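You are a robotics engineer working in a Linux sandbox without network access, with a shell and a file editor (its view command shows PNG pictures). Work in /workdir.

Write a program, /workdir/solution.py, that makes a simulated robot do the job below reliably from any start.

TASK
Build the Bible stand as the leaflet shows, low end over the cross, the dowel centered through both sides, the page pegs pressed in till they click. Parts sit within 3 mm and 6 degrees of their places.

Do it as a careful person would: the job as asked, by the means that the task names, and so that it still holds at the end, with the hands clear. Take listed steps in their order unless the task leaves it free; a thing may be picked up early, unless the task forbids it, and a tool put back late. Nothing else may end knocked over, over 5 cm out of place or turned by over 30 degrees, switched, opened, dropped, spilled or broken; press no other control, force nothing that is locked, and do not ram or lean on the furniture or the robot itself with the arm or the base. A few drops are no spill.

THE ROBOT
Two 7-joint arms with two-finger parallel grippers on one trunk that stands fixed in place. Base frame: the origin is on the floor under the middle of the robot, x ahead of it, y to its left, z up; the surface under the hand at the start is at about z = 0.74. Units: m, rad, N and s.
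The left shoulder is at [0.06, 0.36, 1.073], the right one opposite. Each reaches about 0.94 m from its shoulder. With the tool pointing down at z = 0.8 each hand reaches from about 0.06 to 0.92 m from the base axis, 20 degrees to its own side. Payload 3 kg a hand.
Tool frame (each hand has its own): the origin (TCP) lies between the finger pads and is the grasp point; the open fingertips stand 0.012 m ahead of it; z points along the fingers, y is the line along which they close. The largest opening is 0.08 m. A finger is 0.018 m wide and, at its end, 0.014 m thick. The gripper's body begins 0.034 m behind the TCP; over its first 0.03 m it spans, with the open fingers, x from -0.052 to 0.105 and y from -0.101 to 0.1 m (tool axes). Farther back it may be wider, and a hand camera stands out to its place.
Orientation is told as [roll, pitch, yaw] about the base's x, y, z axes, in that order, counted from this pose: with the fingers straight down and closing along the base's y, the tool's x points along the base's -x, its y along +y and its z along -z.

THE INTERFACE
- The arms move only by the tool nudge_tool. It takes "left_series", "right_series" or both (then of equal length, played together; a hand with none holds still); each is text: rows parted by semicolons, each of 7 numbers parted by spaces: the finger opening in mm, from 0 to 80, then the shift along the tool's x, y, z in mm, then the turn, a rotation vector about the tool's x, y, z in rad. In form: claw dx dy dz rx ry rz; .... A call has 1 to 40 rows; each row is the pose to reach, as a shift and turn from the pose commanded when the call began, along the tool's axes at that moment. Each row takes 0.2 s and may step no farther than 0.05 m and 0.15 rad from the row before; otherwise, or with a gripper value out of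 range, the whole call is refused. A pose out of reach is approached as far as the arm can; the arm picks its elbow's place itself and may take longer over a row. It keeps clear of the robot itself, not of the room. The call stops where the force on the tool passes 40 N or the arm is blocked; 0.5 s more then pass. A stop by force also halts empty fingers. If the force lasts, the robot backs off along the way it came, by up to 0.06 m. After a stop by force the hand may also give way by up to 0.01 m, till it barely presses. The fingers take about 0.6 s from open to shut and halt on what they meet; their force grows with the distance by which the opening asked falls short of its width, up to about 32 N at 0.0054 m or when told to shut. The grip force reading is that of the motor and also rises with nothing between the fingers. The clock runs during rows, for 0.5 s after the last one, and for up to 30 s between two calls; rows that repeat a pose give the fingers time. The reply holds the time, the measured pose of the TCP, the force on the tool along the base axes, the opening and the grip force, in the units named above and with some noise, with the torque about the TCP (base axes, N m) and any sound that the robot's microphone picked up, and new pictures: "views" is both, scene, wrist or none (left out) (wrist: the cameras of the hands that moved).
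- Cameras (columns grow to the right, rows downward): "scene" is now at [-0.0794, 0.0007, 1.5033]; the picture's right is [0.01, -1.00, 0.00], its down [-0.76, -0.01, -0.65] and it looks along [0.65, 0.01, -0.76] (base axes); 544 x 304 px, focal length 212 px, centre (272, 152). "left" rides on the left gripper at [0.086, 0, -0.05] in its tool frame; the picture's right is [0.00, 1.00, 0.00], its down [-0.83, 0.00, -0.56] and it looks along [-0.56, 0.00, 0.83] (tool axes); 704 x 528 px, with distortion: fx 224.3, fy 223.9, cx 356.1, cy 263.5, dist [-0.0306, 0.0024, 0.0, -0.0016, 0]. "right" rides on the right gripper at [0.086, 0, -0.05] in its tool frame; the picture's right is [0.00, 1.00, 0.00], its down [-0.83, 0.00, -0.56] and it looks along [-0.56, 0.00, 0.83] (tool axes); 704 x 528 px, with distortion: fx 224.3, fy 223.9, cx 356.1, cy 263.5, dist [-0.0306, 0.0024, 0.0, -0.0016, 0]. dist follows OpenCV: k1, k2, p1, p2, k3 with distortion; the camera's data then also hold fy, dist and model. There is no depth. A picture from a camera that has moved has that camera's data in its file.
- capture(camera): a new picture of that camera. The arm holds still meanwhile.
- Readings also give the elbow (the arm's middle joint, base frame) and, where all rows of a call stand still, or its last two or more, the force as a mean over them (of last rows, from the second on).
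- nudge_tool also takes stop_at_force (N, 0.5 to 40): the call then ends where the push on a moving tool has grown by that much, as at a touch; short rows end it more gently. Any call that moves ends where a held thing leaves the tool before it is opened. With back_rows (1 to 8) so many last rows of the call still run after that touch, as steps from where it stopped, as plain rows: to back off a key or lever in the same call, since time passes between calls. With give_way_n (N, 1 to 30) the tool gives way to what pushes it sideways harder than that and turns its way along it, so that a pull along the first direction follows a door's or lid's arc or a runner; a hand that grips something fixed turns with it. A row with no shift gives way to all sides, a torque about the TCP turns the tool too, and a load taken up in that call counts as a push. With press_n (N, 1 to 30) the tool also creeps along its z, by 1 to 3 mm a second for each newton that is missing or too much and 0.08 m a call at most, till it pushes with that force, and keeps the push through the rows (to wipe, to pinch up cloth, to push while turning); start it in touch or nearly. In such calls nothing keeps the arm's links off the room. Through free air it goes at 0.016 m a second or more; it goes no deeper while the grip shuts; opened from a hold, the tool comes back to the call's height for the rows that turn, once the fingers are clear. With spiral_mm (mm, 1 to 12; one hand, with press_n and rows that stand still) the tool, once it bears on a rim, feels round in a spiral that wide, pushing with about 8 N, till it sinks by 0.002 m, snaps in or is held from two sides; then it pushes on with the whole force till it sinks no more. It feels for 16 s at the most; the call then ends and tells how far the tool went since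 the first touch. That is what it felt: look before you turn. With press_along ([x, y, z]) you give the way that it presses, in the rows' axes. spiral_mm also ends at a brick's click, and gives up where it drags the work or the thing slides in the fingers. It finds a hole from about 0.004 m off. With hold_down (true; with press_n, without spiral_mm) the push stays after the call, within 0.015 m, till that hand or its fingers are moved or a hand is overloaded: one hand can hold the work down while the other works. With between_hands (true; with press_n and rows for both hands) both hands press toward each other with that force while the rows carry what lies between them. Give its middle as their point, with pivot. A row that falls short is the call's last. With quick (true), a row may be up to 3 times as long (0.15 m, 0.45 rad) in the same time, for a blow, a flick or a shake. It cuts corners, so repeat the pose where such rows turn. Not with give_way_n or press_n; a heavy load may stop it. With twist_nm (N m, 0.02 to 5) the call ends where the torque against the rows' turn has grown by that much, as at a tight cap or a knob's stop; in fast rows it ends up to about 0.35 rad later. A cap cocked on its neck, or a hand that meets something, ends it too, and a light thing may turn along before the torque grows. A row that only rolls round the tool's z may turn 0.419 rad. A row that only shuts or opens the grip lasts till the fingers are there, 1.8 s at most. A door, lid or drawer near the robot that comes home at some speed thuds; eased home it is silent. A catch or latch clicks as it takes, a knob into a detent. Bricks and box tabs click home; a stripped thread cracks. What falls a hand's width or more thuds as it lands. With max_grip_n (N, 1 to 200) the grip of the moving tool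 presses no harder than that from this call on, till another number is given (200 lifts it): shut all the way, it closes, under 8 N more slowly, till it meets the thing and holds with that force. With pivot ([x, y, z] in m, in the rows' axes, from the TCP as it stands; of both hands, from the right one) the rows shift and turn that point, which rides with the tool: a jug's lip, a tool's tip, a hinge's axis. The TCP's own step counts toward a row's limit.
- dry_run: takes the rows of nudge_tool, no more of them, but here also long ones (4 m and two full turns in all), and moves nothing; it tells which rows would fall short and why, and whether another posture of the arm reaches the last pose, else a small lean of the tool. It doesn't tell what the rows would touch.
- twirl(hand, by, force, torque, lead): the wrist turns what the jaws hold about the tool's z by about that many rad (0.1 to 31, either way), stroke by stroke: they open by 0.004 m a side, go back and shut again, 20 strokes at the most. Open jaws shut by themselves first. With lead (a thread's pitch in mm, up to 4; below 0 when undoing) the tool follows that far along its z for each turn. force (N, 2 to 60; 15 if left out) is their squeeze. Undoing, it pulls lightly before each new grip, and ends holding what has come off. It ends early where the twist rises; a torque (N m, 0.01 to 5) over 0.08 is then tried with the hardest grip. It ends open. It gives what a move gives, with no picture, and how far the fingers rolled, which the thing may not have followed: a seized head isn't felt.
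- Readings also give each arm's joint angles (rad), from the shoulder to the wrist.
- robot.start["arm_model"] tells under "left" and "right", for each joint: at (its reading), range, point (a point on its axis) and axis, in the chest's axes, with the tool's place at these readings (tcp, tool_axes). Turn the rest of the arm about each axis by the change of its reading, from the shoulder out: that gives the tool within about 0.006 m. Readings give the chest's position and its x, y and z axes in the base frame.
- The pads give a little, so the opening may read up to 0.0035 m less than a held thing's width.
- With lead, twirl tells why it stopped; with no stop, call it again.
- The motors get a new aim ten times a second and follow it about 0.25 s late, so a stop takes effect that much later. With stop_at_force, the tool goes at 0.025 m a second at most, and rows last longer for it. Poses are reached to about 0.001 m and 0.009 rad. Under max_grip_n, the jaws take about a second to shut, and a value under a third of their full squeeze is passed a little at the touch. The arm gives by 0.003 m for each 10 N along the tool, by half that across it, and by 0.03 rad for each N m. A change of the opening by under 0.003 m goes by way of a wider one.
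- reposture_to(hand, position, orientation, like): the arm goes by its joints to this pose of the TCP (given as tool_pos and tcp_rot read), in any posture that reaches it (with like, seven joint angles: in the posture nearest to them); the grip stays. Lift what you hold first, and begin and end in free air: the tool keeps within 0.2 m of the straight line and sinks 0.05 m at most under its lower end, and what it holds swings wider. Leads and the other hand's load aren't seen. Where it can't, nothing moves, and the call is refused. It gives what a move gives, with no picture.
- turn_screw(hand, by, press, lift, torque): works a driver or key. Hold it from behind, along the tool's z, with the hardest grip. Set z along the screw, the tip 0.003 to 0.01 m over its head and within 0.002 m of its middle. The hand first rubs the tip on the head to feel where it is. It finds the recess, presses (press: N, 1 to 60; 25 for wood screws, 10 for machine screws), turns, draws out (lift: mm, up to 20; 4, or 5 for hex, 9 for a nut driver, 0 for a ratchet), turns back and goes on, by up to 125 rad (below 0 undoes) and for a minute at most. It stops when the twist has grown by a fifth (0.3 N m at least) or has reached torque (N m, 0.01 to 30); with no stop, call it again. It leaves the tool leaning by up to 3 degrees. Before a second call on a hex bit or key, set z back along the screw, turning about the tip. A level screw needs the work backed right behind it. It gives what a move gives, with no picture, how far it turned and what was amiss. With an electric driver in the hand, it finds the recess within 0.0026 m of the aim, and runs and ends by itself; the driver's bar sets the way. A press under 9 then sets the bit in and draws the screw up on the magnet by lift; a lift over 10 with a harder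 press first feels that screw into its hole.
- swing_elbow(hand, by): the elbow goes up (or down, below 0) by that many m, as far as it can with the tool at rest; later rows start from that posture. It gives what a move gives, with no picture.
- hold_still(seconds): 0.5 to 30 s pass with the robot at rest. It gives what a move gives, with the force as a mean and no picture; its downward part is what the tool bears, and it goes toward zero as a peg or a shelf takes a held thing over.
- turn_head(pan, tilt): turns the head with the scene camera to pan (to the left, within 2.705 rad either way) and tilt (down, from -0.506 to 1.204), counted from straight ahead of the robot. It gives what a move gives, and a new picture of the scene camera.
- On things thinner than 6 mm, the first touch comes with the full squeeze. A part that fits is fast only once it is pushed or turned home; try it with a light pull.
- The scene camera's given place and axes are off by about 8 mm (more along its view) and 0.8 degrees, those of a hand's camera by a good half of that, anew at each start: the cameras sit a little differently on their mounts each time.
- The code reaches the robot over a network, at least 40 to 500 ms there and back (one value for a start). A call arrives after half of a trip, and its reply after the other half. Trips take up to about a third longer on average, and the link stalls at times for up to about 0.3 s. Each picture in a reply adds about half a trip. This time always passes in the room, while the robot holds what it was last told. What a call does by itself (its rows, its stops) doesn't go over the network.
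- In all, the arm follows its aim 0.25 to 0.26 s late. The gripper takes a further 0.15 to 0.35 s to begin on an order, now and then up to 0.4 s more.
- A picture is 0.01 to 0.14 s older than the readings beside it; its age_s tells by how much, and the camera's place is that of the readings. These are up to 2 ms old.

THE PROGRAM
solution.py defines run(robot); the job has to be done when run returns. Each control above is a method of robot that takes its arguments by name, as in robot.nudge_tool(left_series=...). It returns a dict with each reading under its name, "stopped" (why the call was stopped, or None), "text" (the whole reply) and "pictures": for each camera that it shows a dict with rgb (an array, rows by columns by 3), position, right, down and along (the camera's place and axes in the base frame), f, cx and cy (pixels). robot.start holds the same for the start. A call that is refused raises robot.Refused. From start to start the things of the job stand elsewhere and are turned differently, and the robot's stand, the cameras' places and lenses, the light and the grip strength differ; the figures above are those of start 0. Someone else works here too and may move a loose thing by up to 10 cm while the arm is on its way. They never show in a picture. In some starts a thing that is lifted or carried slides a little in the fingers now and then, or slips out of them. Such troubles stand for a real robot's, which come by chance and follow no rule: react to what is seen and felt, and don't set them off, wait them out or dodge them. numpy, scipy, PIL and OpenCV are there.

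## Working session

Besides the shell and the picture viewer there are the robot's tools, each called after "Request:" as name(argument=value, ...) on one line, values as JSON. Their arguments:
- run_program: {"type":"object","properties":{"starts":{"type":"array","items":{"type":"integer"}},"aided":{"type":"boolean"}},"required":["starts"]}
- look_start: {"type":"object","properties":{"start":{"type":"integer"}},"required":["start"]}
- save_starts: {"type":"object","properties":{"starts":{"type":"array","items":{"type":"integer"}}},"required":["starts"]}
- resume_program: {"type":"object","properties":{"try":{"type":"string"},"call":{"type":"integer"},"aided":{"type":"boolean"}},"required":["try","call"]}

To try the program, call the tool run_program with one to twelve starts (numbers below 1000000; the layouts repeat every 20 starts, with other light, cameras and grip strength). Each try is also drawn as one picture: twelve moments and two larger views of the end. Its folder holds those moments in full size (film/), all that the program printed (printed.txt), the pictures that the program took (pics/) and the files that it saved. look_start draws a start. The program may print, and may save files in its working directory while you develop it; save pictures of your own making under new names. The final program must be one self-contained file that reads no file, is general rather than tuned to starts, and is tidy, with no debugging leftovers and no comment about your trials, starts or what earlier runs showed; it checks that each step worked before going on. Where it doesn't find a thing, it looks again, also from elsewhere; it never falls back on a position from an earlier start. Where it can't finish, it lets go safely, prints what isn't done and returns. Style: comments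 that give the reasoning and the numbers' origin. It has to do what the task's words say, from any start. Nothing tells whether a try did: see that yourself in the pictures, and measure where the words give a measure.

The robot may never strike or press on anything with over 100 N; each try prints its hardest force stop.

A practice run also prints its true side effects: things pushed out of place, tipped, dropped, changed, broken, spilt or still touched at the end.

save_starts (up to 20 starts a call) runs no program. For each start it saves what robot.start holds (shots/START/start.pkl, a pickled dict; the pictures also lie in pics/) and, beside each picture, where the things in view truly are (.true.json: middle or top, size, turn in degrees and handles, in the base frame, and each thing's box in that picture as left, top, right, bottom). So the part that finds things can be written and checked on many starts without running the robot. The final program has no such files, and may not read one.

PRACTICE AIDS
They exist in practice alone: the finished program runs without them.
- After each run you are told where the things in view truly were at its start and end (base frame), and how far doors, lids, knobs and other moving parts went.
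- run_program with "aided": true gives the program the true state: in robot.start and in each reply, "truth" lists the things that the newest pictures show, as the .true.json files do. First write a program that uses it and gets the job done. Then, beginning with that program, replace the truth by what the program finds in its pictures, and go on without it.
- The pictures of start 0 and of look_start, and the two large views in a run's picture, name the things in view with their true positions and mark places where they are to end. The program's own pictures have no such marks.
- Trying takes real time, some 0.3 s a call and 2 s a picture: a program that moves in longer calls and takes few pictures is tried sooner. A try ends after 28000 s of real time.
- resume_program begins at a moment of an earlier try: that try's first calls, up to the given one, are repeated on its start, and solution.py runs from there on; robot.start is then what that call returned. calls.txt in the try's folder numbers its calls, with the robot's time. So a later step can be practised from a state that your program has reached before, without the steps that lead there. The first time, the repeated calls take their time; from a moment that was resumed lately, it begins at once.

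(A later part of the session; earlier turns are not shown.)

View /workdir/dev/m_left.png

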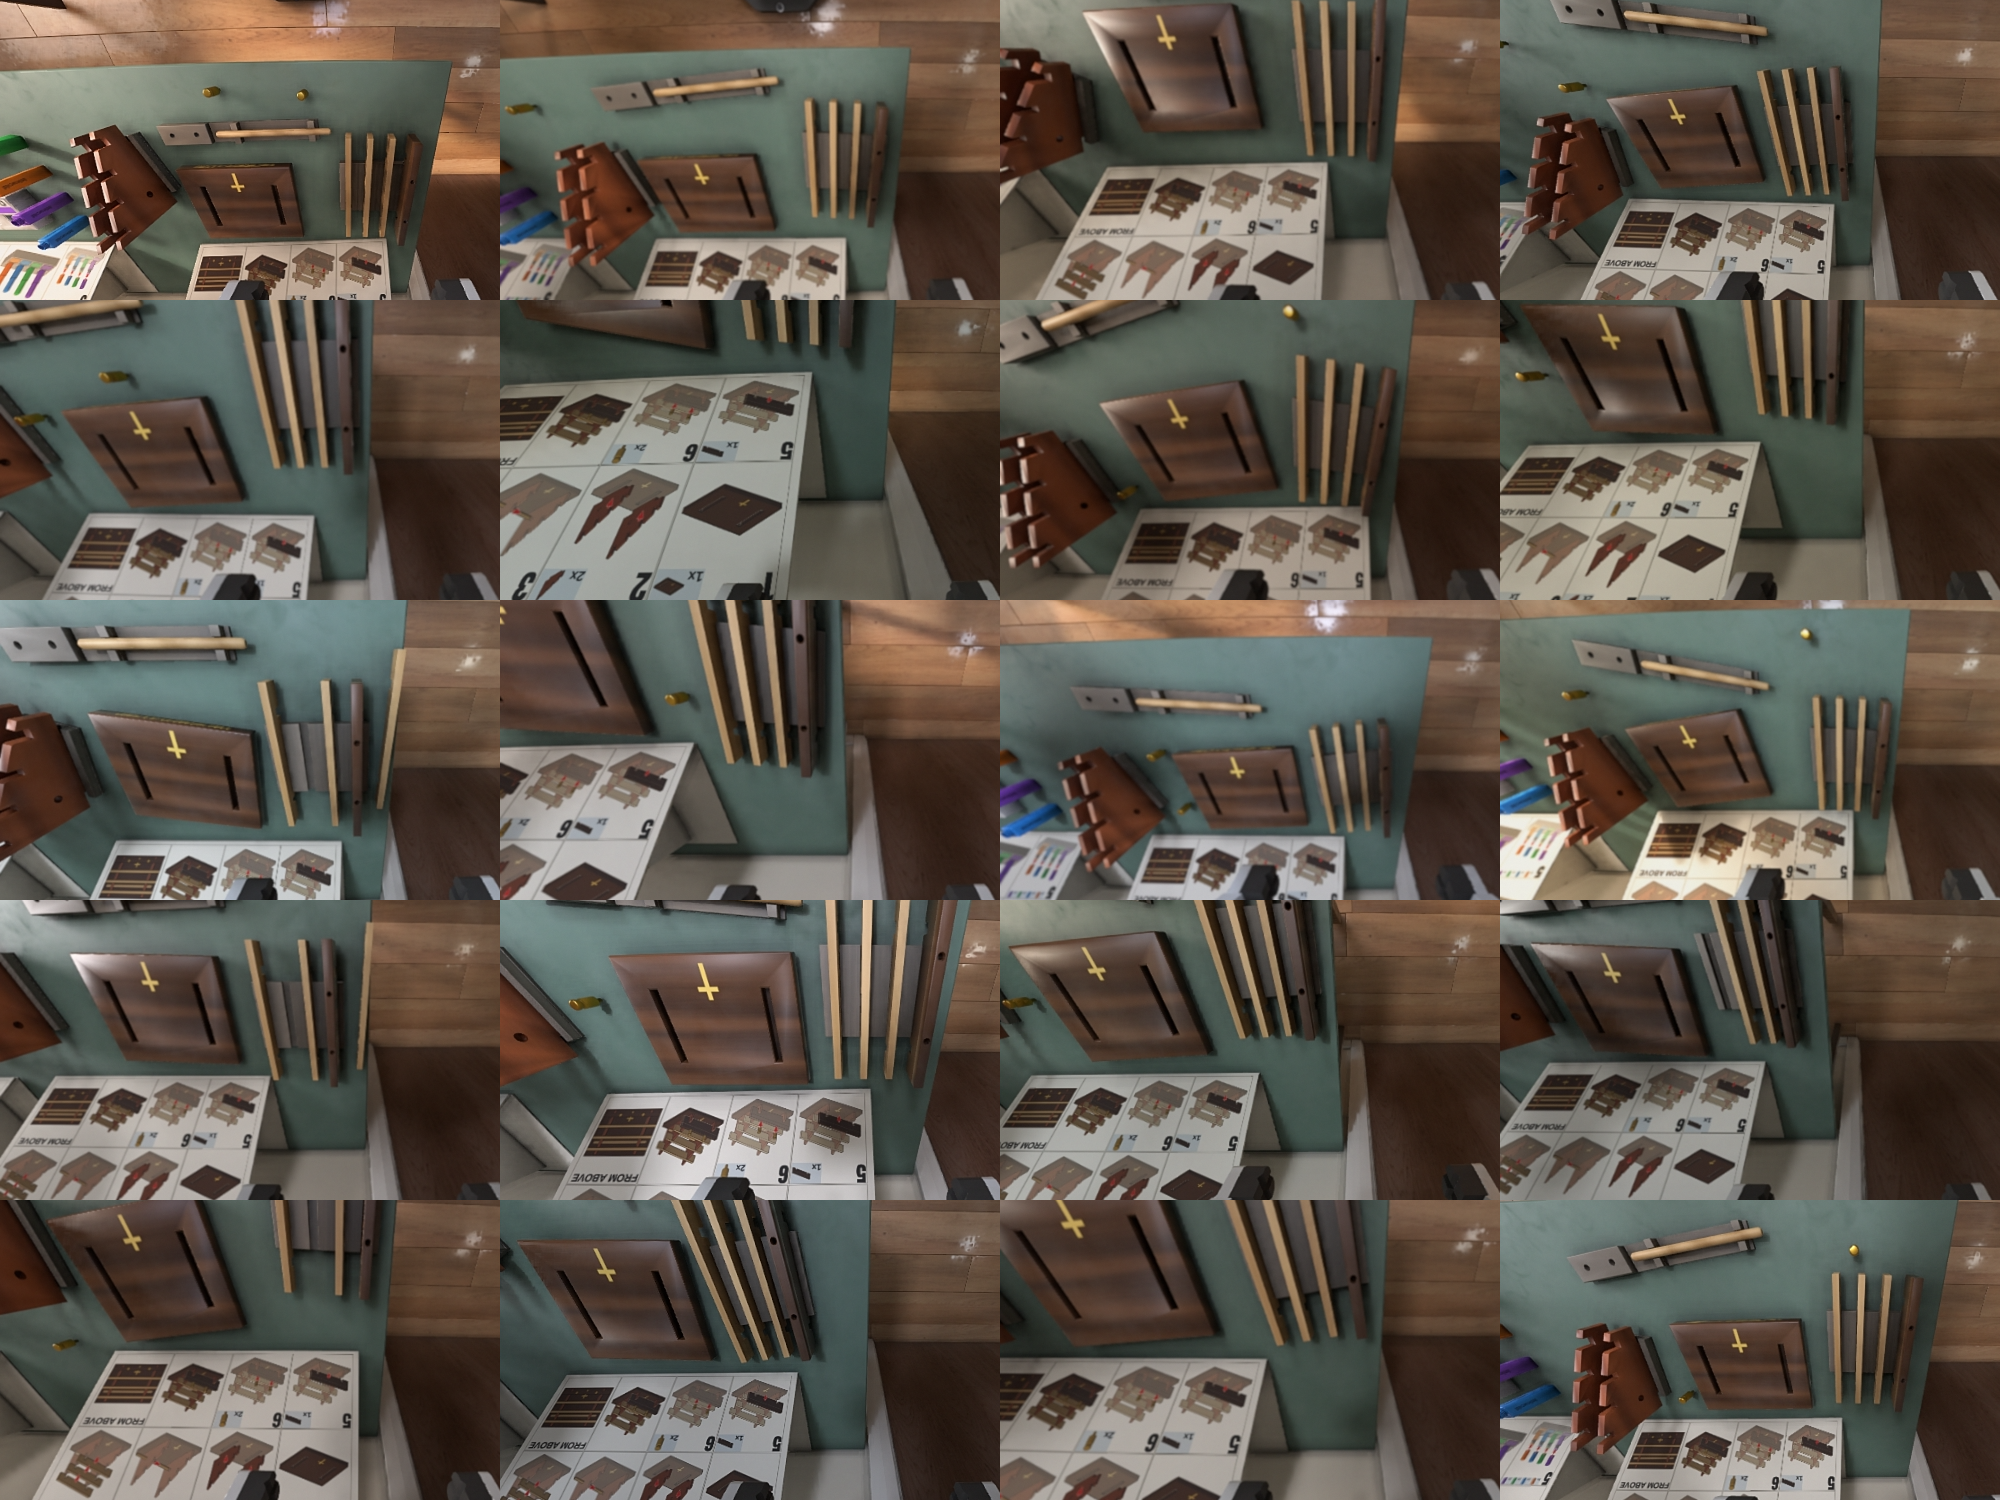

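```bash
cd /workdir; cat > dev/tab.py <<'E'
import json,pickle
for s in range(20):
    seen={}
    for c in ['scene','left','right']:
        d=json.load(open(f'shots/{s}/pics/000_{c}.true.json'))
        for t in d['things']:
            seen[(t['name'],tuple(t.get('centre',t.get('top',[]))))]=t
    st=pickle.load(open(f'shots/{s}/start.pkl','rb'))
    print('==',s,end=' ')
    for k in sorted(seen):
        t=seen[k]
        if 'highl' in t['name'] : continue
        if 'yaw' not in t: print('\n   ??',t); continue
        c=t['centre']
        print(t['name'].split()[-1][:4],'(%d,%d,%d)'%(c[0]*1000,c[1]*1000,c[2]*1000),int(t['yaw']),('T%s'%t['tilt']) if t['tilt'] else '',end='| ')
    print()
E
python3 dev/tab.py
```

```text
== 0 ledg (604,292,772) -1 | dowe (497,74,757) -89 | rail (602,190,760) -1 | rail (603,224,760) -1 | rail (603,258,760) -1 | peg (437,0,757) -53 | peg (442,129,757) 55 | hold (603,241,746) -1 | hold (558,-177,748) 14 | side (553,-158,815) -76 | side (562,-195,815) -76 | plin (636,-7,751) -89 | 
== 1 ledg (519,297,772) -3 | dowe (395,70,757) -86 | rail (513,195,760) -3 | rail (515,229,760) -3 | rail (517,263,760) -3 | peg (416,-236,757) 43 | peg (524,-236,757) 67 | hold (516,246,746) -3 | hold (546,-159,748) 3 | side (545,-140,815) -87 | side (547,-178,815) -87 | plin (581,0,751) -89 | 
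== 2 ledg (525,249,772) -1 | 
   ?? {'name': 'light switch rocker', 'centre': [0.833, 0.05, 1.193], 'handles': [[0.834, 0.05, 1.173]], 'moves': 'turns', 'axis': [0.0, -1.0, 0.0], 'pivot': [0.835, 0.05, 1.193], 'now': 7.0, 'shut_open': [-7.0, 7.0]}
dowe (383,98,757) -90 | rail (523,147,760) -1 | rail (524,181,760) -1 | rail (524,215,760) -1 | peg (355,-160,757) 89 | hold (524,198,746) -1 | hold (542,-247,748) -27 | side (534,-264,815) -117 | side (551,-230,815) -117 | plin (505,-33,751) -89 | 
== 3 ledg (558,184,772) 2 | dowe (408,2,757) -97 | rail (560,150,760) 2 | rail (561,116,760) 2 | rail (562,82,760) 2 | peg (421,-295,757) 121 | peg (478,-213,757) -165 | hold (560,133,746) 2 | hold (591,-252,748) -14 | side (587,-270,815) -104 | side (596,-233,815) -104 | plin (568,-67,751) -86 | 
== 4 ledg (496,359,772) 1 | dowe (413,53,757) -86 | rail (496,291,760) 1 | rail (496,325,760) 1 | rail (497,257,760) 1 | peg (478,75,757) -167 | peg (525,-77,757) 31 | hold (496,308,746) 1 | hold (541,-144,748) 4 | side (540,-125,815) -86 | side (542,-163,815) -86 | plin (590,79,751) -87 | 
== 5 leaf (692,-69,873) -90 | ledg (469,192,772) -5 | 
   ?? {'name': 'door lever', 'centre': [0.822, 0.411, 1.021], 'handles': [[0.744, 0.442, 1.022]], 'moves': 'turns', 'axis': [-1.0, 0.0, 0.0], 'pivot': [0.802, 0.372, 1.02], 'now': -0.0, 'shut_open': [0.0, 40.0]}

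   ?? {'name': 'light switch rocker', 'centre': [0.784, 0.0, 1.193], 'handles': [[0.784, 0.0, 1.173]], 'moves': 'turns', 'axis': [0.0, -1.0, 0.0], 'pivot': [0.785, 0.0, 1.193], 'now': 7.0, 'shut_open': [-7.0, 7.0]}
dowe (307,-47,757) -95 | rail (461,91,760) -5 | rail (464,124,760) -5 | rail (466,158,760) -5 | peg (350,-332,757) -60 | peg (380,-219,757) -110 | hold (465,141,746) -5 | hold (468,-273,748) -27 | side (459,-290,815) -117 | side (477,-256,815) -117 | plin (471,-62,751) -100 | 
== 6 leaf (739,-14,873) -89 | ledg (522,200,772) -7 | rest (369,-156,748) -78 | dowe (357,-100,757) -78 | rail (510,99,760) -7 | rail (514,132,760) -7 | rail (518,166,760) -7 | peg (371,104,757) -106 | peg (599,-210,757) 151 | hold (516,149,746) -7 | hold (571,-286,748) 4 | side (570,-267,815) -86 | side (572,-305,815) -86 | plin (527,-63,751) -83 | 
== 7 leaf (762,-142,873) -90 | ledg (526,204,772) -5 | 
   ?? {'name': 'door lever', 'centre': [0.922, 0.411, 1.021], 'handles': [[0.844, 0.442, 1.022]], 'moves': 'turns', 'axis': [-1.0, 0.0, 0.0], 'pivot': [0.902, 0.372, 1.02], 'now': -0.0, 'shut_open': [0.0, 40.0], 'box': [689, 442, 717, 462]}
rest (435,-79,748) -92 | 
   ?? {'name': 'light switch rocker', 'centre': [0.884, 0.0, 1.193], 'handles': [[0.884, 0.0, 1.173]], 'moves': 'turns', 'axis': [0.0, -1.0, 0.0], 'pivot': [0.885, 0.0, 1.193], 'now': 7.0, 'shut_open': [-7.0, 7.0]}
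dowe (437,-21,757) -92 | rail (516,102,760) -5 | rail (519,136,760) -5 | rail (522,170,760) -5 | peg (390,47,757) -94 | peg (558,-236,757) 134 | hold (521,153,746) -5 | hold (448,-274,748) 11 | side (444,-255,815) -79 | side (452,-293,815) -79 | plin (564,-92,751) -93 | 
== 8 ledg (542,188,772) 0 | dowe (404,-18,757) -91 | rail (513,228,755) 176 | rail (542,86,760) 0 | rail (542,154,760) 0 | peg (396,-262,757) 90 | peg (642,-336,757) 149 | hold (542,137,746) 0 | hold (536,-239,748) -17 | side (531,-257,815) -107 | side (542,-221,815) -107 | plin (565,-57,751) -99 | 
== 9 leaf (716,-74,873) -89 | ledg (545,304,772) -5 | rest (387,15,748) -90 | dowe (387,72,757) -90 | rail (536,203,760) -5 | rail (539,237,760) -5 | rail (542,270,760) -5 | peg (333,147,757) -125 | peg (558,148,757) 50 | hold (541,254,746) -5 | hold (495,-187,748) -6 | side (493,-206,815) -96 | side (497,-168,815) -96 | plin (516,-9,751) -94 | 
== 10 ledg (604,238,772) 6 | rest (480,-95,748) -94 | dowe (483,-37,757) -94 | rail (607,204,760) 6 | rail (611,170,760) 6 | rail (614,137,760) 6 | peg (558,-135,757) -136 | peg (667,-135,757) -98 | hold (609,187,746) 6 | hold (622,-227,748) 16 | side (617,-209,815) -74 | side (628,-245,815) -74 | plin (633,-7,751) -87 | 
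== 11 ledg (612,208,772) -2 | rest (469,-107,748) -100 | dowe (479,-50,757) -100 | rail (608,106,760) -2 | rail (609,140,760) -2 | rail (610,174,760) -2 | peg (432,104,757) 43 | peg (500,-265,757) -129 | hold (610,157,746) -2 | hold (628,-287,748) 11 | side (625,-269,815) -79 | side (632,-306,815) -79 | plin (620,-106,751) -82 | 
== 12 leaf (691,-50,873) -90 | ledg (492,285,772) -1 | 
   ?? {'name': 'door lever', 'centre': [0.822, 0.512, 1.021], 'handles': [[0.744, 0.542, 1.022]], 'moves': 'turns', 'axis': [-1.0, 0.0, 0.0], 'pivot': [0.802, 0.472, 1.02], 'now': -0.0, 'shut_open': [0.0, 40.0]}
dowe (338,82,757) -90 | rail (473,332,755) -4 | rail (490,183,760) -1 | rail (491,251,760) -1 | hold (491,234,746) -1 | hold (451,-208,748) 6 | side (449,-190,815) -84 | side (453,-227,815) -84 | plin (482,23,751) -93 | 
== 13 leaf (686,-13,873) -89 | ledg (453,251,772) 0 | rest (353,-27,748) -95 | dowe (359,30,757) -95 | rail (453,149,760) 0 | rail (453,183,760) 0 | rail (453,217,760) 0 | peg (457,-152,757) 162 | hold (453,200,746) 0 | hold (459,-254,748) 16 | side (454,-236,815) -74 | side (465,-272,815) -74 | plin (489,4,751) -90 | 
== 14 leaf (739,-7,873) -90 | ledg (469,306,772) 2 | dowe (386,62,757) -102 | rail (471,272,760) 2 | rail (472,238,760) 2 | rail (474,204,760) 2 | peg (518,-111,757) 176 | hold (471,255,746) 2 | hold (490,-186,748) -8 | side (488,-205,815) -98 | side (493,-167,815) -98 | plin (527,35,751) -88 | 
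== 15 leaf (689,13,873) -90 | ledg (448,288,772) 1 | 
   ?? {'name': 'door lever', 'centre': [0.822, 0.512, 1.021], 'handles': [[0.744, 0.542, 1.022]], 'moves': 'turns', 'axis': [-1.0, 0.0, 0.0], 'pivot': [0.802, 0.472, 1.02], 'now': -0.0, 'shut_open': [0.0, 40.0]}
rest (353,33,748) -88 | dowe (351,91,757) -88 | rail (279,23,755) 89 | rail (449,254,760) 1 | rail (450,220,760) 1 | peg (290,186,757) -74 | peg (511,-212,757) -30 | hold (449,237,746) 1 | hold (458,-140,748) -5 | side (457,-159,815) -95 | side (460,-122,815) -95 | plin (491,33,751) -94 | 
== 16 leaf (743,137,873) -90 | ledg (456,357,772) -2 | 
   ?? {'name': 'door lever', 'centre': [0.872, 0.562, 1.021], 'handles': [[0.794, 0.592, 1.022]], 'moves': 'turns', 'axis': [-1.0, 0.0, 0.0], 'pivot': [0.852, 0.522, 1.02], 'now': -0.0, 'shut_open': [0.0, 40.0]}
dowe (387,129,757) -88 | rail (337,106,755) -97 | rail (452,255,760) -2 | rail (455,323,760) -2 | peg (400,-170,757) -143 | peg (630,-137,757) -149 | hold (454,306,746) -2 | hold (489,-110,748) -1 | side (489,-129,815) -91 | side (490,-91,815) -91 | plin (535,62,751) -83 | 
== 17 ledg (510,241,772) 7 | 
   ?? {'name': 'door lever', 'centre': [0.872, 0.512, 1.021], 'handles': [[0.794, 0.542, 1.022]], 'moves': 'turns', 'axis': [-1.0, 0.0, 0.0], 'pivot': [0.852, 0.472, 1.02], 'now': -0.0, 'shut_open': [0.0, 40.0]}
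dowe (357,90,757) -85 | rail (514,207,760) 7 | rail (519,173,760) 7 | rail (523,139,760) 7 | peg (418,48,757) 81 | hold (516,190,746) 7 | hold (429,-197,748) 22 | side (421,-179,815) -68 | side (436,-215,815) -68 | plin (542,-5,751) -92 | 
== 18 leaf (697,-183,873) -91 | ledg (460,148,772) 9 | 
   ?? {'name': 'door lever', 'centre': [0.822, 0.362, 1.021], 'handles': [[0.744, 0.392, 1.022]], 'moves': 'turns', 'axis': [-1.0, 0.0, 0.0], 'pivot': [0.802, 0.322, 1.02], 'now': -0.0, 'shut_open': [0.0, 40.0]}
dowe (307,-118,757) -88 | rail (465,114,760) 9 | rail (470,81,760) 9 | rail (475,47,760) 9 | peg (316,44,757) -170 | peg (388,-307,757) -73 | hold (467,98,746) 9 | hold (494,-336,748) 6 | side (492,-317,815) -84 | side (496,-355,815) -84 | plin (491,-130,751) -86 | 
== 19 leaf (797,25,873) -89 | ledg (545,337,772) -2 | 
   ?? {'name': 'light switch rocker', 'centre': [0.883, 0.15, 1.193], 'handles': [[0.884, 0.15, 1.173]], 'moves': 'turns', 'axis': [0.0, -1.0, 0.0], 'pivot': [0.885, 0.15, 1.193], 'now': 7.0, 'shut_open': [-7.0, 7.0]}
dowe (407,58,757) -83 | rail (542,235,760) -2 | rail (543,269,760) -2 | rail (544,303,760) -2 | peg (417,262,757) 8 | peg (637,-48,757) 54 | hold (544,286,746) -2 | hold (580,-118,748) -8 | side (577,-137,815) -98 | side (582,-99,815) -98 | plin (585,80,751) -90 | 
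```

```bash
cd /workdir; cat > dev/lib0.py <<'E'
import numpy as np, cv2, pickle, time
from scipy.spatial.transform import Rotation as Rot
R0=np.diag([-1.,1.,-1.])
def rpy2R(r): return Rot.from_euler('xyz',r).as_matrix()@R0
def R2rpy(R): return Rot.from_matrix(R@R0.T).as_euler('xyz')
def Rz(a): return Rot.from_rotvec([0,0,a]).as_matrix()
def Ry(a): return Rot.from_rotvec([0,a,0]).as_matrix()
def Rx(a): return Rot.from_rotvec([a,0,0]).as_matrix()
CAMP=np.array([0.086,0,-0.05]); CAMA=np.array([-0.5625,0,0.8268])
D=np.radians
class Bot:
    def __init__(s,robot):
        s.r=robot; s.last=robot.start; s.open={'left':80,'right':80}; s.n=0
    def pose(s,h): return np.array(s.last[h+'_tool_pos']),rpy2R(s.last[h+'_tcp_rot'])
    def rows(s,h,wps,step=0.04,rstep=0.13):
        p0,Q0=s.pose(h); p,Q=p0,Q0; out=[]
        for (p1,Q1,o) in wps:
            rv=Rot.from_matrix(Q.T@Q1).as_rotvec()
            n=max(1,int(np.ceil(max(np.linalg.norm(p1-p)/step,np.linalg.norm(rv)/rstep))))
            for i in range(1,n+1):
                pi=p+(p1-p)*i/n; Qi=Q@Rot.from_rotvec(rv*i/n).as_matrix()
                out.append([o,*(Q0.T@(pi-p0)*1000),*Rot.from_matrix(Q0.T@Qi).as_rotvec()])
            p,Q=p1,Q1
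        return out
    def fmt(s,rows): return '; '.join('%.1f %.2f %.2f %.2f %.4f %.4f %.4f'%tuple(r) for r in rows)
    def move(s,h,p=None,Q=None,o=None,step=0.04,rstep=0.13,hold=0,**kw):
        p0,Q0=s.pose(h)
        p=p0 if p is None else np.array(p,float); Q=Q0 if Q is None else Q
        if o is not None: s.open[h]=o
        rows=s.rows(h,[(p,Q,s.open[h])],step,rstep)
        rows+= [rows[-1]]*hold
        s.last=s.r.nudge_tool(**{h+'_series':s.fmt(rows[:40])},views='none',**kw)
        a,B=s.pose(h)
        print('move',h,np.round(p,4),'err',np.round((a-p)*1000,1),np.round(Rot.from_matrix(B@Q.T).as_rotvec(),3),'F',s.last[h+'_wrist_force'],'w',s.last[h+'_gripper_width'],'t',s.last['t'],s.last['stopped'] or '')
        return s.last
    def snap(s,h,tag=''):
        r=s.r.capture(camera=h); s.n+=1
        pickle.dump(r,open('snap_%03d_%s.pkl'%(s.n,tag),'wb'))
        return r
    def look(s,h,target,dist,yaw,elev,tag=''):
        # camera looks at target from dist, heading yaw, elev below horizontal
        pitch=elev-np.arctan2(0.8268,0.5625)
        Q=Rz(yaw)@Ry(pitch)@R0
        c=np.array(target)-dist*(Q@CAMA)
        s.move(h,c-Q@CAMP,Q)
        return s.snap(h,tag)
E
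cat > dev/e1.py <<'E'
def run(robot):
    b=Bot(robot)
    print(robot.start.keys())
    b.move('right',[0.45,-0.40,1.08])
    b.look('left',[0.79,0.03,0.88],0.24,0,D(30),'leaf')
    print(b.last['text'])
    r=b.look('left',[0.80,0.10,0.90],0.17,0,D(25),'leaf')
    print(r['text']); print(r.keys()); print(r.get('truth'))
    b.look('left',[0.80,-0.02,0.90],0.17,0,D(25),'leaf')
    b.look('left',[0.636,-0.007,0.76],0.25,0,D(70),'plinth')
    b.look('left',[0.636,-0.007,0.76],0.18,0,D(80),'plinth')
    b.look('left',[0.603,0.24,0.76],0.2,0,D(80),'rails')
    b.look('left',[0.603,0.24,0.76],0.2,D(-80),D(50),'rails')
    b.look('left',[0.603,0.24,0.76],0.2,D(-80),D(65),'rails')
    b.move('left',[0.45,0.35,1.08],R0)
    b.look('right',[0.49,0.03,0.76],0.2,0,D(70),'dowel')
    b.look('right',[0.55,-0.17,0.82],0.25,0,D(70),'sides')
    b.look('right',[0.55,-0.17,0.82],0.25,D(60),D(55),'sides')
    b.look('right',[0.55,-0.17,0.82],0.25,D(104),D(45),'sides')
E
cat dev/lib0.py dev/e1.py > solution.py; python3 -c "
import json
for s in (5,6,9):
  for c in ['scene','left','right']:
    for t in json.load(open(f'shots/{s}/pics/000_{c}.true.json'))['things']:
        if 'leaf' in t['name'] or 'rest' in t['name']: print(t)"
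```

```text
{'name': 'bible stand leaflet', 'centre': [0.692, -0.069, 0.873], 'size': [0.42, 0.193, 0.265], 'yaw': -90.0, 'tilt': 0, 'foot_top_z': [0.74, 1.005], 'box': [213, 67, 306, 138]}
{'name': 'bible stand leaflet', 'centre': [0.692, -0.069, 0.873], 'size': [0.42, 0.193, 0.265], 'yaw': -90.0, 'tilt': 0, 'foot_top_z': [0.74, 1.005], 'box': [-14, 132, 327, 416]}
{'name': 'bible stand leaflet', 'centre': [0.692, -0.069, 0.873], 'size': [0.42, 0.193, 0.265], 'yaw': -90.0, 'tilt': 0, 'foot_top_z': [0.74, 1.005], 'box': [338, 249, 627, 437]}
{'name': 'bible stand leaflet', 'centre': [0.739, -0.014, 0.873], 'size': [0.42, 0.193, 0.265], 'yaw': -89.0, 'tilt': 0, 'foot_top_z': [0.74, 1.005], 'box': [220, 77, 303, 142]}
{'name': 'dowel rest', 'centre': [0.369, -0.156, 0.748], 'size': [0.255, 0.032, 0.017], 'yaw': -78.0, 'tilt': 0, 'foot_top_z': [0.74, 0.757], 'box': [270, 171, 326, 192]}
{'name': 'bible stand leaflet', 'centre': [0.739, -0.014, 0.873], 'size': [0.42, 0.193, 0.265], 'yaw': -89.0, 'tilt': 0, 'foot_top_z': [0.74, 1.005], 'box': [56, 266, 374, 466]}
{'name': 'dowel rest', 'centre': [0.369, -0.156, 0.748], 'size': [0.255, 0.032, 0.017], 'yaw': -78.0, 'tilt': 0, 'foot_top_z': [0.74, 0.757], 'box': [-13, 24, 182, 125]}
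{'name': 'bible stand leaflet', 'centre': [0.739, -0.014, 0.873], 'size': [0.42, 0.193, 0.265], 'yaw': -89.0, 'tilt': 0, 'foot_top_z': [0.74, 1.005], 'box': [360, 218, 721, 451]}
{'name': 'dowel rest', 'centre': [0.369, -0.156, 0.748], 'size': [0.255, 0.032, 0.017], 'yaw': -78.0, 'tilt': 0, 'foot_top_z': [0.74, 0.757], 'box': [305, -18, 449, 21]}
{'name': 'bible stand leaflet', 'centre': [0.716, -0.074, 0.873], 'size': [0.42, 0.193, 0.265], 'yaw': -89.0, 'tilt': 0, 'foot_top_z': [0.74, 1.005], 'box': [243, 49, 356, 131]}
{'name': 'dowel rest', 'centre': [0.387, 0.015, 0.748], 'size': [0.255, 0.032, 0.017], 'yaw': -90.0, 'tilt': 0, 'foot_top_z': [0.74, 0.757], 'box': [235, 170, 308, 183]}
{'name': 'bible stand leaflet', 'centre': [0.716, -0.074, 0.873], 'size': [0.42, 0.193, 0.265], 'yaw': -89.0, 'tilt': 0, 'foot_top_z': [0.74, 1.005], 'box': [-15, 202, 241, 495]}
{'name': 'dowel rest', 'centre': [0.387, 0.015, 0.748], 'size': [0.255, 0.032, 0.017], 'yaw': -90.0, 'tilt': 0, 'foot_top_z': [0.74, 0.757]}
{'name': 'bible stand leaflet', 'centre': [0.716, -0.074, 0.873], 'size': [0.42, 0.193, 0.265], 'yaw': -89.0, 'tilt': 0, 'foot_top_z': [0.74, 1.005], 'box': [240, 221, 563, 415]}
{'name': 'dowel rest', 'centre': [0.387, 0.015, 0.748], 'size': [0.255, 0.032, 0.017], 'yaw': -90.0, 'tilt': 0, 'foot_top_z': [0.74, 0.757], 'box': [371, 39, 572, 79]}
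```

Request:
run_program(starts=[0], aided=true)

```text
start 0: the program ran to its end; ended at 35 s after 26 calls; force stops 0; side effects: none; picture: runs/003_start0/film.png
truly, at the start (base frame, m): stand plinth middle [0.636, -0.007, 0.751], turned -89.0 degrees; sloped stand side middle [0.553, -0.158, 0.815], turned -76.0 degrees; sloped stand side middle [0.562, -0.195, 0.815], turned -76.0 degrees; notched rail middle [0.602, 0.19, 0.76], turned -1.0 degrees; notched rail middle [0.603, 0.224, 0.76], turned -1.0 degrees; notched rail middle [0.603, 0.258, 0.76], turned -1.0 degrees; book ledge middle [0.604, 0.292, 0.772], turned -1.0 degrees; long dowel middle [0.497, 0.074, 0.757], turned -89.0 degrees; page peg middle [0.437, 0.0, 0.757], turned -53.0 degrees; page peg middle [0.442, 0.129, 0.757], turned 55.0 degrees; side holder middle [0.558, -0.177, 0.748], turned 14.0 degrees; orange highlighter barrel middle [0.565, -0.383, 0.783], turned -78.0 degrees; green highlighter barrel middle [0.507, -0.383, 0.783], turned -99.0 degrees; rail holder middle [0.603, 0.241, 0.746], turned -1.0 degrees; purple highlighter barrel middle [0.623, -0.383, 0.783], turned -84.0 degrees; blue highlighter barrel middle [0.681, -0.383, 0.783], turned -87.0 degrees
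truly, at the end (base frame, m): stand plinth middle [0.636, -0.007, 0.751], turned -89.0 degrees; sloped stand side middle [0.553, -0.158, 0.815], turned -76.0 degrees; sloped stand side middle [0.562, -0.195, 0.815], turned -76.0 degrees; notched rail middle [0.602, 0.19, 0.76], turned -1.0 degrees; notched rail middle [0.603, 0.224, 0.76], turned -1.0 degrees; notched rail middle [0.603, 0.258, 0.76], turned -1.0 degrees; book ledge middle [0.604, 0.292, 0.772], turned -1.0 degrees; long dowel middle [0.497, 0.074, 0.757], turned -89.0 degrees; page peg middle [0.437, 0.0, 0.757], turned -53.0 degrees; page peg middle [0.442, 0.129, 0.757], turned 55.0 degrees; side holder middle [0.558, -0.177, 0.748], turned 14.0 degrees; orange highlighter barrel middle [0.565, -0.383, 0.783], turned -78.0 degrees; purple highlighter barrel middle [0.623, -0.383, 0.783], turned -84.0 degrees; green highlighter barrel middle [0.507, -0.383, 0.783], turned -99.0 degrees; blue highlighter barrel middle [0.681, -0.383, 0.783], turned -87.0 degrees; dowel rest middle [0.498, 0.017, 0.748], turned -89.0 degrees
truly, parts that move: light switch rocker turns from -7 (shut) to 7 (open) degrees: 7 at the start, 7 to 7 on the way, 7 at the end
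.752, 0.762]}, {'name': 'page peg', 'centre': [0.437, 0.0, 0.757], 'size': [0.012, 0.012, 0.035], 'yaw': -53.0, 'tilt': 0, 'foot_top_z': [0.74, 0.775]}, {'name': 'page peg', 'centre': [0.442, 0.129, 0.757], 'size': [0.012, 0.012, 0.035], 'yaw': 55.0, 'tilt': 0, 'foot_top_z': [0.74, 0.775]}, {'name': 'bible stand leaflet', 'centre': [0.84, 0.063, 0.873], 'size': [0.42, 0.193, 0.265], 'yaw': -88.0, 'tilt': 0, 'foot_top_z': [0.74, 1.005]}, {'name': 'light switch rocker', 'centre': [0.933, 0.1, 1.193], 'handles': [[0.934, 0.1, 1.173]], 'moves': 'turns', 'axis': [0.0, -1.0, 0.0], 'pivot': [0.935, 0.1, 1.193], 'now': 7.0, 'shut_open': [-7.0, 7.0]}, {'name': 'rail holder', 'centre': [0.603, 0.241, 0.746], 'size': [0.1, 0.134, 0.013], 'yaw': -1.0, 'tilt': 0, 'foot_top_z': [0.74, 0.753]}, {'name': 'green highlighter barrel', 'centre': [0.507, -0.383, 0.783], 'size': [0.022, 0.022, 0.086], 'yaw': -99.0, 'tilt': 0, 'foot_top_z': [0.74, 0.826]}, {'name': 'blue ink cartridge', 'centre': [0.512, -0.495, 0.782], 'size': [0.009, 0.009, 0.074], 'yaw': -90.0, 'tilt': 0, 'foot_top_z': [0.745, 0.819]}, {'name': 'orange highlighter barrel', 'centre': [0.565, -0.383, 0.783], 'size': [0.022, 0.022, 0.086], 'yaw': -78.0, 'tilt': 0, 'foot_top_z': [0.74, 0.826]}]
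move left [ 0.7454 -0.02    0.9729] err [1.2 1.7 0.5] [-0.003 -0.001 -0.002] F [-0.3, -0.3, -0.6] w 0.0802 t 7.6 
move left [ 0.6216 -0.007   0.9253] err [-3.  -1.9  3. ] [ 0.    -0.002  0.   ] F [-1.2, 0.4, -0.6] w 0.0802 t 10.1 
move left [ 0.6626 -0.007   0.8564] err [0.1 0.  1.9] [ 0.    -0.004  0.   ] F [-0.8, -0.3, 0.8] w 0.0802 t 11.8 
move left [0.6262 0.24   0.8761] err [1.7 0.8 0.5] [-0.002  0.003  0.006] F [-0.6, -0.3, 0.9] w 0.0802 t 14.2 
move left [0.5964 0.2774 0.8721] err [-0.9 -0.1 -1.7] [ 0.005 -0.001 -0.009] F [0.2, 0.0, 0.2] w 0.0802 t 17.6 
move left [0.6017 0.2475 0.8781] err [ 0.5 -0.5  0.1] [-0.001  0.003  0.013] F [0.5, 0.7, -0.8] w 0.0802 t 19.1 
move left [0.45 0.35 1.08] err [-0.9  1.7 -0.6] [ 0.     0.002 -0.002] F [-0.3, 0.4, -1.3] w 0.0802 t 22.3 
move right [0.4927 0.03   0.8783] err [-0.4  0.1 -0.3] [ 0.001 -0.002 -0.   ] F [0.2, -0.7, 0.4] w 0.08 t 26.2 
move right [ 0.5356 -0.17    0.9853] err [-0.9  2.5 -3.8] [-0.002  0.003  0.002] F [0.1, 0.4, 0.9] w 0.08 t 29.2 
move right [ 0.5216 -0.2191  0.976 ] err [ 1.5 -2.1  2.1] [ 0.004 -0.002 -0.002] F [0.1, -0.3, 0.2] w 0.08 t 32.1 
move right [ 0.5701 -0.2505  0.9637] err [0.1 0.8 0.2] [-0.003  0.001  0.003] F [0.7, -0.4, 0.0] w 0.08 t 34.5
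```

```bash
cd /workdir; ls runs/003_start0 runs/003_start0/pics; cat runs/003_start0/calls.txt | cut -c1-200 | head -30; cut -c1-400 runs/003_start0/printed.txt | head -40
```

```text
runs/003_start0:
calls.txt
film
film.png
pics
printed.txt
snap_001_leaf.pkl
snap_002_leaf.pkl
snap_003_leaf.pkl
snap_004_plinth.pkl
snap_005_plinth.pkl
snap_006_rails.pkl
snap_007_rails.pkl
snap_008_rails.pkl
snap_009_dowel.pkl
snap_010_sides.pkl
snap_011_sides.pkl
snap_012_sides.pkl
solution.py

runs/003_start0/pics:
000_left.json
000_left.png
000_right.json
000_right.png
000_scene.json
000_scene.png
003_left.json
003_left.png
006_left.json
006_left.png
008_left.json
008_left.png
010_left.json
010_left.png
013_left.json
013_left.png
015_left.json
015_left.png
018_left.json
018_left.png
020_left.json
020_left.png
024_right.json
024_right.png
026_right.json
026_right.png
029_right.json
029_right.png
031_right.json
031_right.png
1 1.9 s nudge_tool
2 4.0 s nudge_tool
3 4.2 s capture
4 5.6 s nudge_tool
5 5.8 s capture
6 7.6 s nudge_tool
7 7.8 s capture
8 10.1 s nudge_tool
9 10.3 s capture
10 11.8 s nudge_tool
11 12.0 s capture
12 14.2 s nudge_tool
13 14.4 s capture
14 17.6 s nudge_tool
15 17.9 s capture
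16 19.1 s nudge_tool
17 19.3 s capture
18 22.3 s nudge_tool
19 26.2 s nudge_tool
20 26.4 s capture
21 29.2 s nudge_tool
22 29.4 s capture
23 32.1 s nudge_tool
24 32.3 s capture
25 34.5 s nudge_tool
26 34.7 s capture
dict_keys(['stopped', 'text', 't', 'left_tool_pos', 'left_tcp_rot', 'left_wrist_force', 'left_ft_torque', 'left_gripper_width', 'left_gripper_force', 'left_joint angles', 'left_elbow', 'right_tool_pos', 'right_tcp_rot', 'right_wrist_force', 'right_ft_torque', 'right_gripper_width', 'right_gripper_force', 'right_joint angles', 'right_elbow', 'chest position', 'chest axes', 'head pan, tilt', 'truth'
move right [ 0.45 -0.4   1.08] err [-0.2 -1.3  2.3] [ 0.002 -0.002  0.002] F [0.9, 0.7, -0.4] w 0.08 t 1.9 
move left [0.6813 0.03   0.9924] err [-1.2  0.9  0.2] [0.006 0.005 0.003] F [-1.0, 0.2, 0.0] w 0.0802 t 4.0 
t: 4.0
left_tool_pos: [0.6801, 0.0309, 0.9926]
left_tcp_rot: [0.007, -0.445, 0.0]
left_wrist_force: [-1.0, 0.2, 0.0]
left_ft_torque: [0.05, -0.01, 0.0]
left_gripper_width: 0.0802
left_gripper_force: 0.1
left_joint angles: [0.363, 0.398, 0.155, 1.855, -0.532, 0.559, 0.904]
left_elbow: [0.2422, 0.2784, 1.3332]
right_tool_pos: [0.4496, -0.4013, 1.0826]
right_tcp_rot: [0.0, 0.0, 0.0]
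right_wrist_force: [-1.2, 0.0, -0.2]
right_ft_torque: [0.0, 0.0, -0.01]
right_gripper_width: 0.08
right_gripper_force: 0.1
right_joint angles: [0.033, -0.492, -0.127, 2.532, -0.068, 1.1, -0.049]
right_elbow: [-0.0187, -0.3728, 1.3881]
left joints allow a turn about the tool's z of: [4.887, -2.094]
chest position: [-0.0002, 0.0, 1.0728]
chest axes: [[1.0, 0.0, 0.0003], [0.0, 1.0, -0.0001], [-0.0003, 0.0001, 1.0]]
head pan, tilt: [0.009, 0.857]
move left [0.7454 0.1    0.9729] err [ 1.8 -1.3 -3.2] [-0.006 -0.002 -0.006] F [-0.6, 0.4, 1.0] w 0.0802 t 5.6 
taken
dict_keys(['stopped', 'text', 'taken', 'truth', 'pictures'])
[{'name': 'stand plinth', 'centre': [0.636, -0.007, 0.751], 'size': [0.2, 0.16, 0.022], 'yaw': -89.0, 'tilt': 0, 'foot_top_z': [0.74, 0.762]}, {'name': 'sloped stand side', 'centre': [0.553, -0.158, 0.815], 'size': [0.009, 0.15, 0.14], 'yaw': -76.0, 'tilt': 0, 'foot_top_z': [0.745, 0.884]}, {'name': 'sloped stand side', 'centre': [0.562, -0.195, 0.815], 'size': [0.009, 0.15, 0.14], 'yaw': -76.0, '
move left [ 0.7454 -0.02    0.9729] err [1.2 1.7 0.5] [-0.003 -0.001 -0.002] F [-0.3, -0.3, -0.6] w 0.0802 t 7.6 
move left [ 0.6216 -0.007   0.9253] err [-3.  -1.9  3. ] [ 0.    -0.002  0.   ] F [-1.2, 0.4, -0.6] w 0.0802 t 10.1 
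move left [ 0.6626 -0.007   0.8564] err [0.1 0.  1.9] [ 0.    -0.004  0.   ] F [-0.8, -0.3, 0.8] w 0.0802 t 11.8 
move left [0.6262 0.24   0.8761] err [1.7 0.8 0.5] [-0.002  0.003  0.006] F [-0.6, -0.3, 0.9] w 0.0802 t 14.2 
move left [0.5964 0.2774 0.8721] err [-0.9 -0.1 -1.7] [ 0.005 -0.001 -0.009] F [0.2, 0.0, 0.2] w 0.0802 t 17.6 
move left [0.6017 0.2475 0.8781] err [ 0.5 -0.5  0.1] [-0.001  0.003  0.013] F [0.5, 0.7, -0.8] w 0.0802 t 19.1 
move left [0.45 0.35 1.08] err [-0.9  1.7 -0.6] [ 0.     0.002 -0.002] F [-0.3, 0.4, -1.3] w 0.0802 t 22.3 
move right [0.4927 0.03   0.8783] err [-0.4  0.1 -0.3] [ 0.001 -0.002 -0.   ] F [0.2, -0.7, 0.4] w 0.08 t 26.2 
move right [ 0.5356 -0.17    0.9853] err [-0.9  2.5 -3.8] [-0.002  0.003  0.002] F [0.1, 0.4, 0.9] w 0.08 t 29.2 
move right [ 0.5216 -0.2191  0.976 ] err [ 1.5 -2.1  2.1] [ 0.004 -0.002 -0.002] F [0.1, -0.3, 0.2] w 0.08 t 32.1 
move right [ 0.5701 -0.2505  0.9637] err [0.1 0.8 0.2] [-0.003  0.001  0.003] F [0.7, -0.4, 0.0] w 0.08 t 34.5 
```

```bash
cd /workdir; cat > dev/show.py <<'E'
import sys
from PIL import Image
# show.py out scale rot files... [crop l,t,r,b via name@l,t,r,b]
out=sys.argv[1]; sc=float(sys.argv[2]); cols=int(sys.argv[3]); ims=[]
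for f in sys.argv[4:]:
    crop=None
    if '@' in f: f,c=f.split('@'); crop=tuple(map(int,c.split(',')))
    im=Image.open(f).convert('RGB')
    if 'scene' not in f and 'film' not in f and 'dev/' not in f: im=im.rotate(180)
    if crop: im=im.crop(crop)
    ims.append(im.resize((int(im.width*sc),int(im.height*sc)),Image.BICUBIC))
w=max(i.width for i in ims); h=max(i.height for i in ims)
M=Image.new('RGB',(w*cols,h*((len(ims)+cols-1)//cols)))
for k,i in enumerate(ims): M.paste(i,((k%cols)*w,(k//cols)*h))
M.save(out)
E
P=runs/003_start0/pics; python3 dev/show.py dev/a.png 3 1 $P/003_left.png@100,100,640,440; python3 dev/show.py dev/b.png 1.5 2 $P/010_left.png@0,100,704,528 $P/013_left.png@0,100,704,528 $P/015_left.png@0,100,704,528 $P/018_left.png@0,100,704,528;  python3 dev/show.py dev/c.png 1.5 2 $P/024_right.png@0,100,704,528 $P/026_right.png@0,100,704,528 $P/029_right.png@0,100,704,528 $P/031_right.png@0,100,704,528
```

```text
(no output)
```

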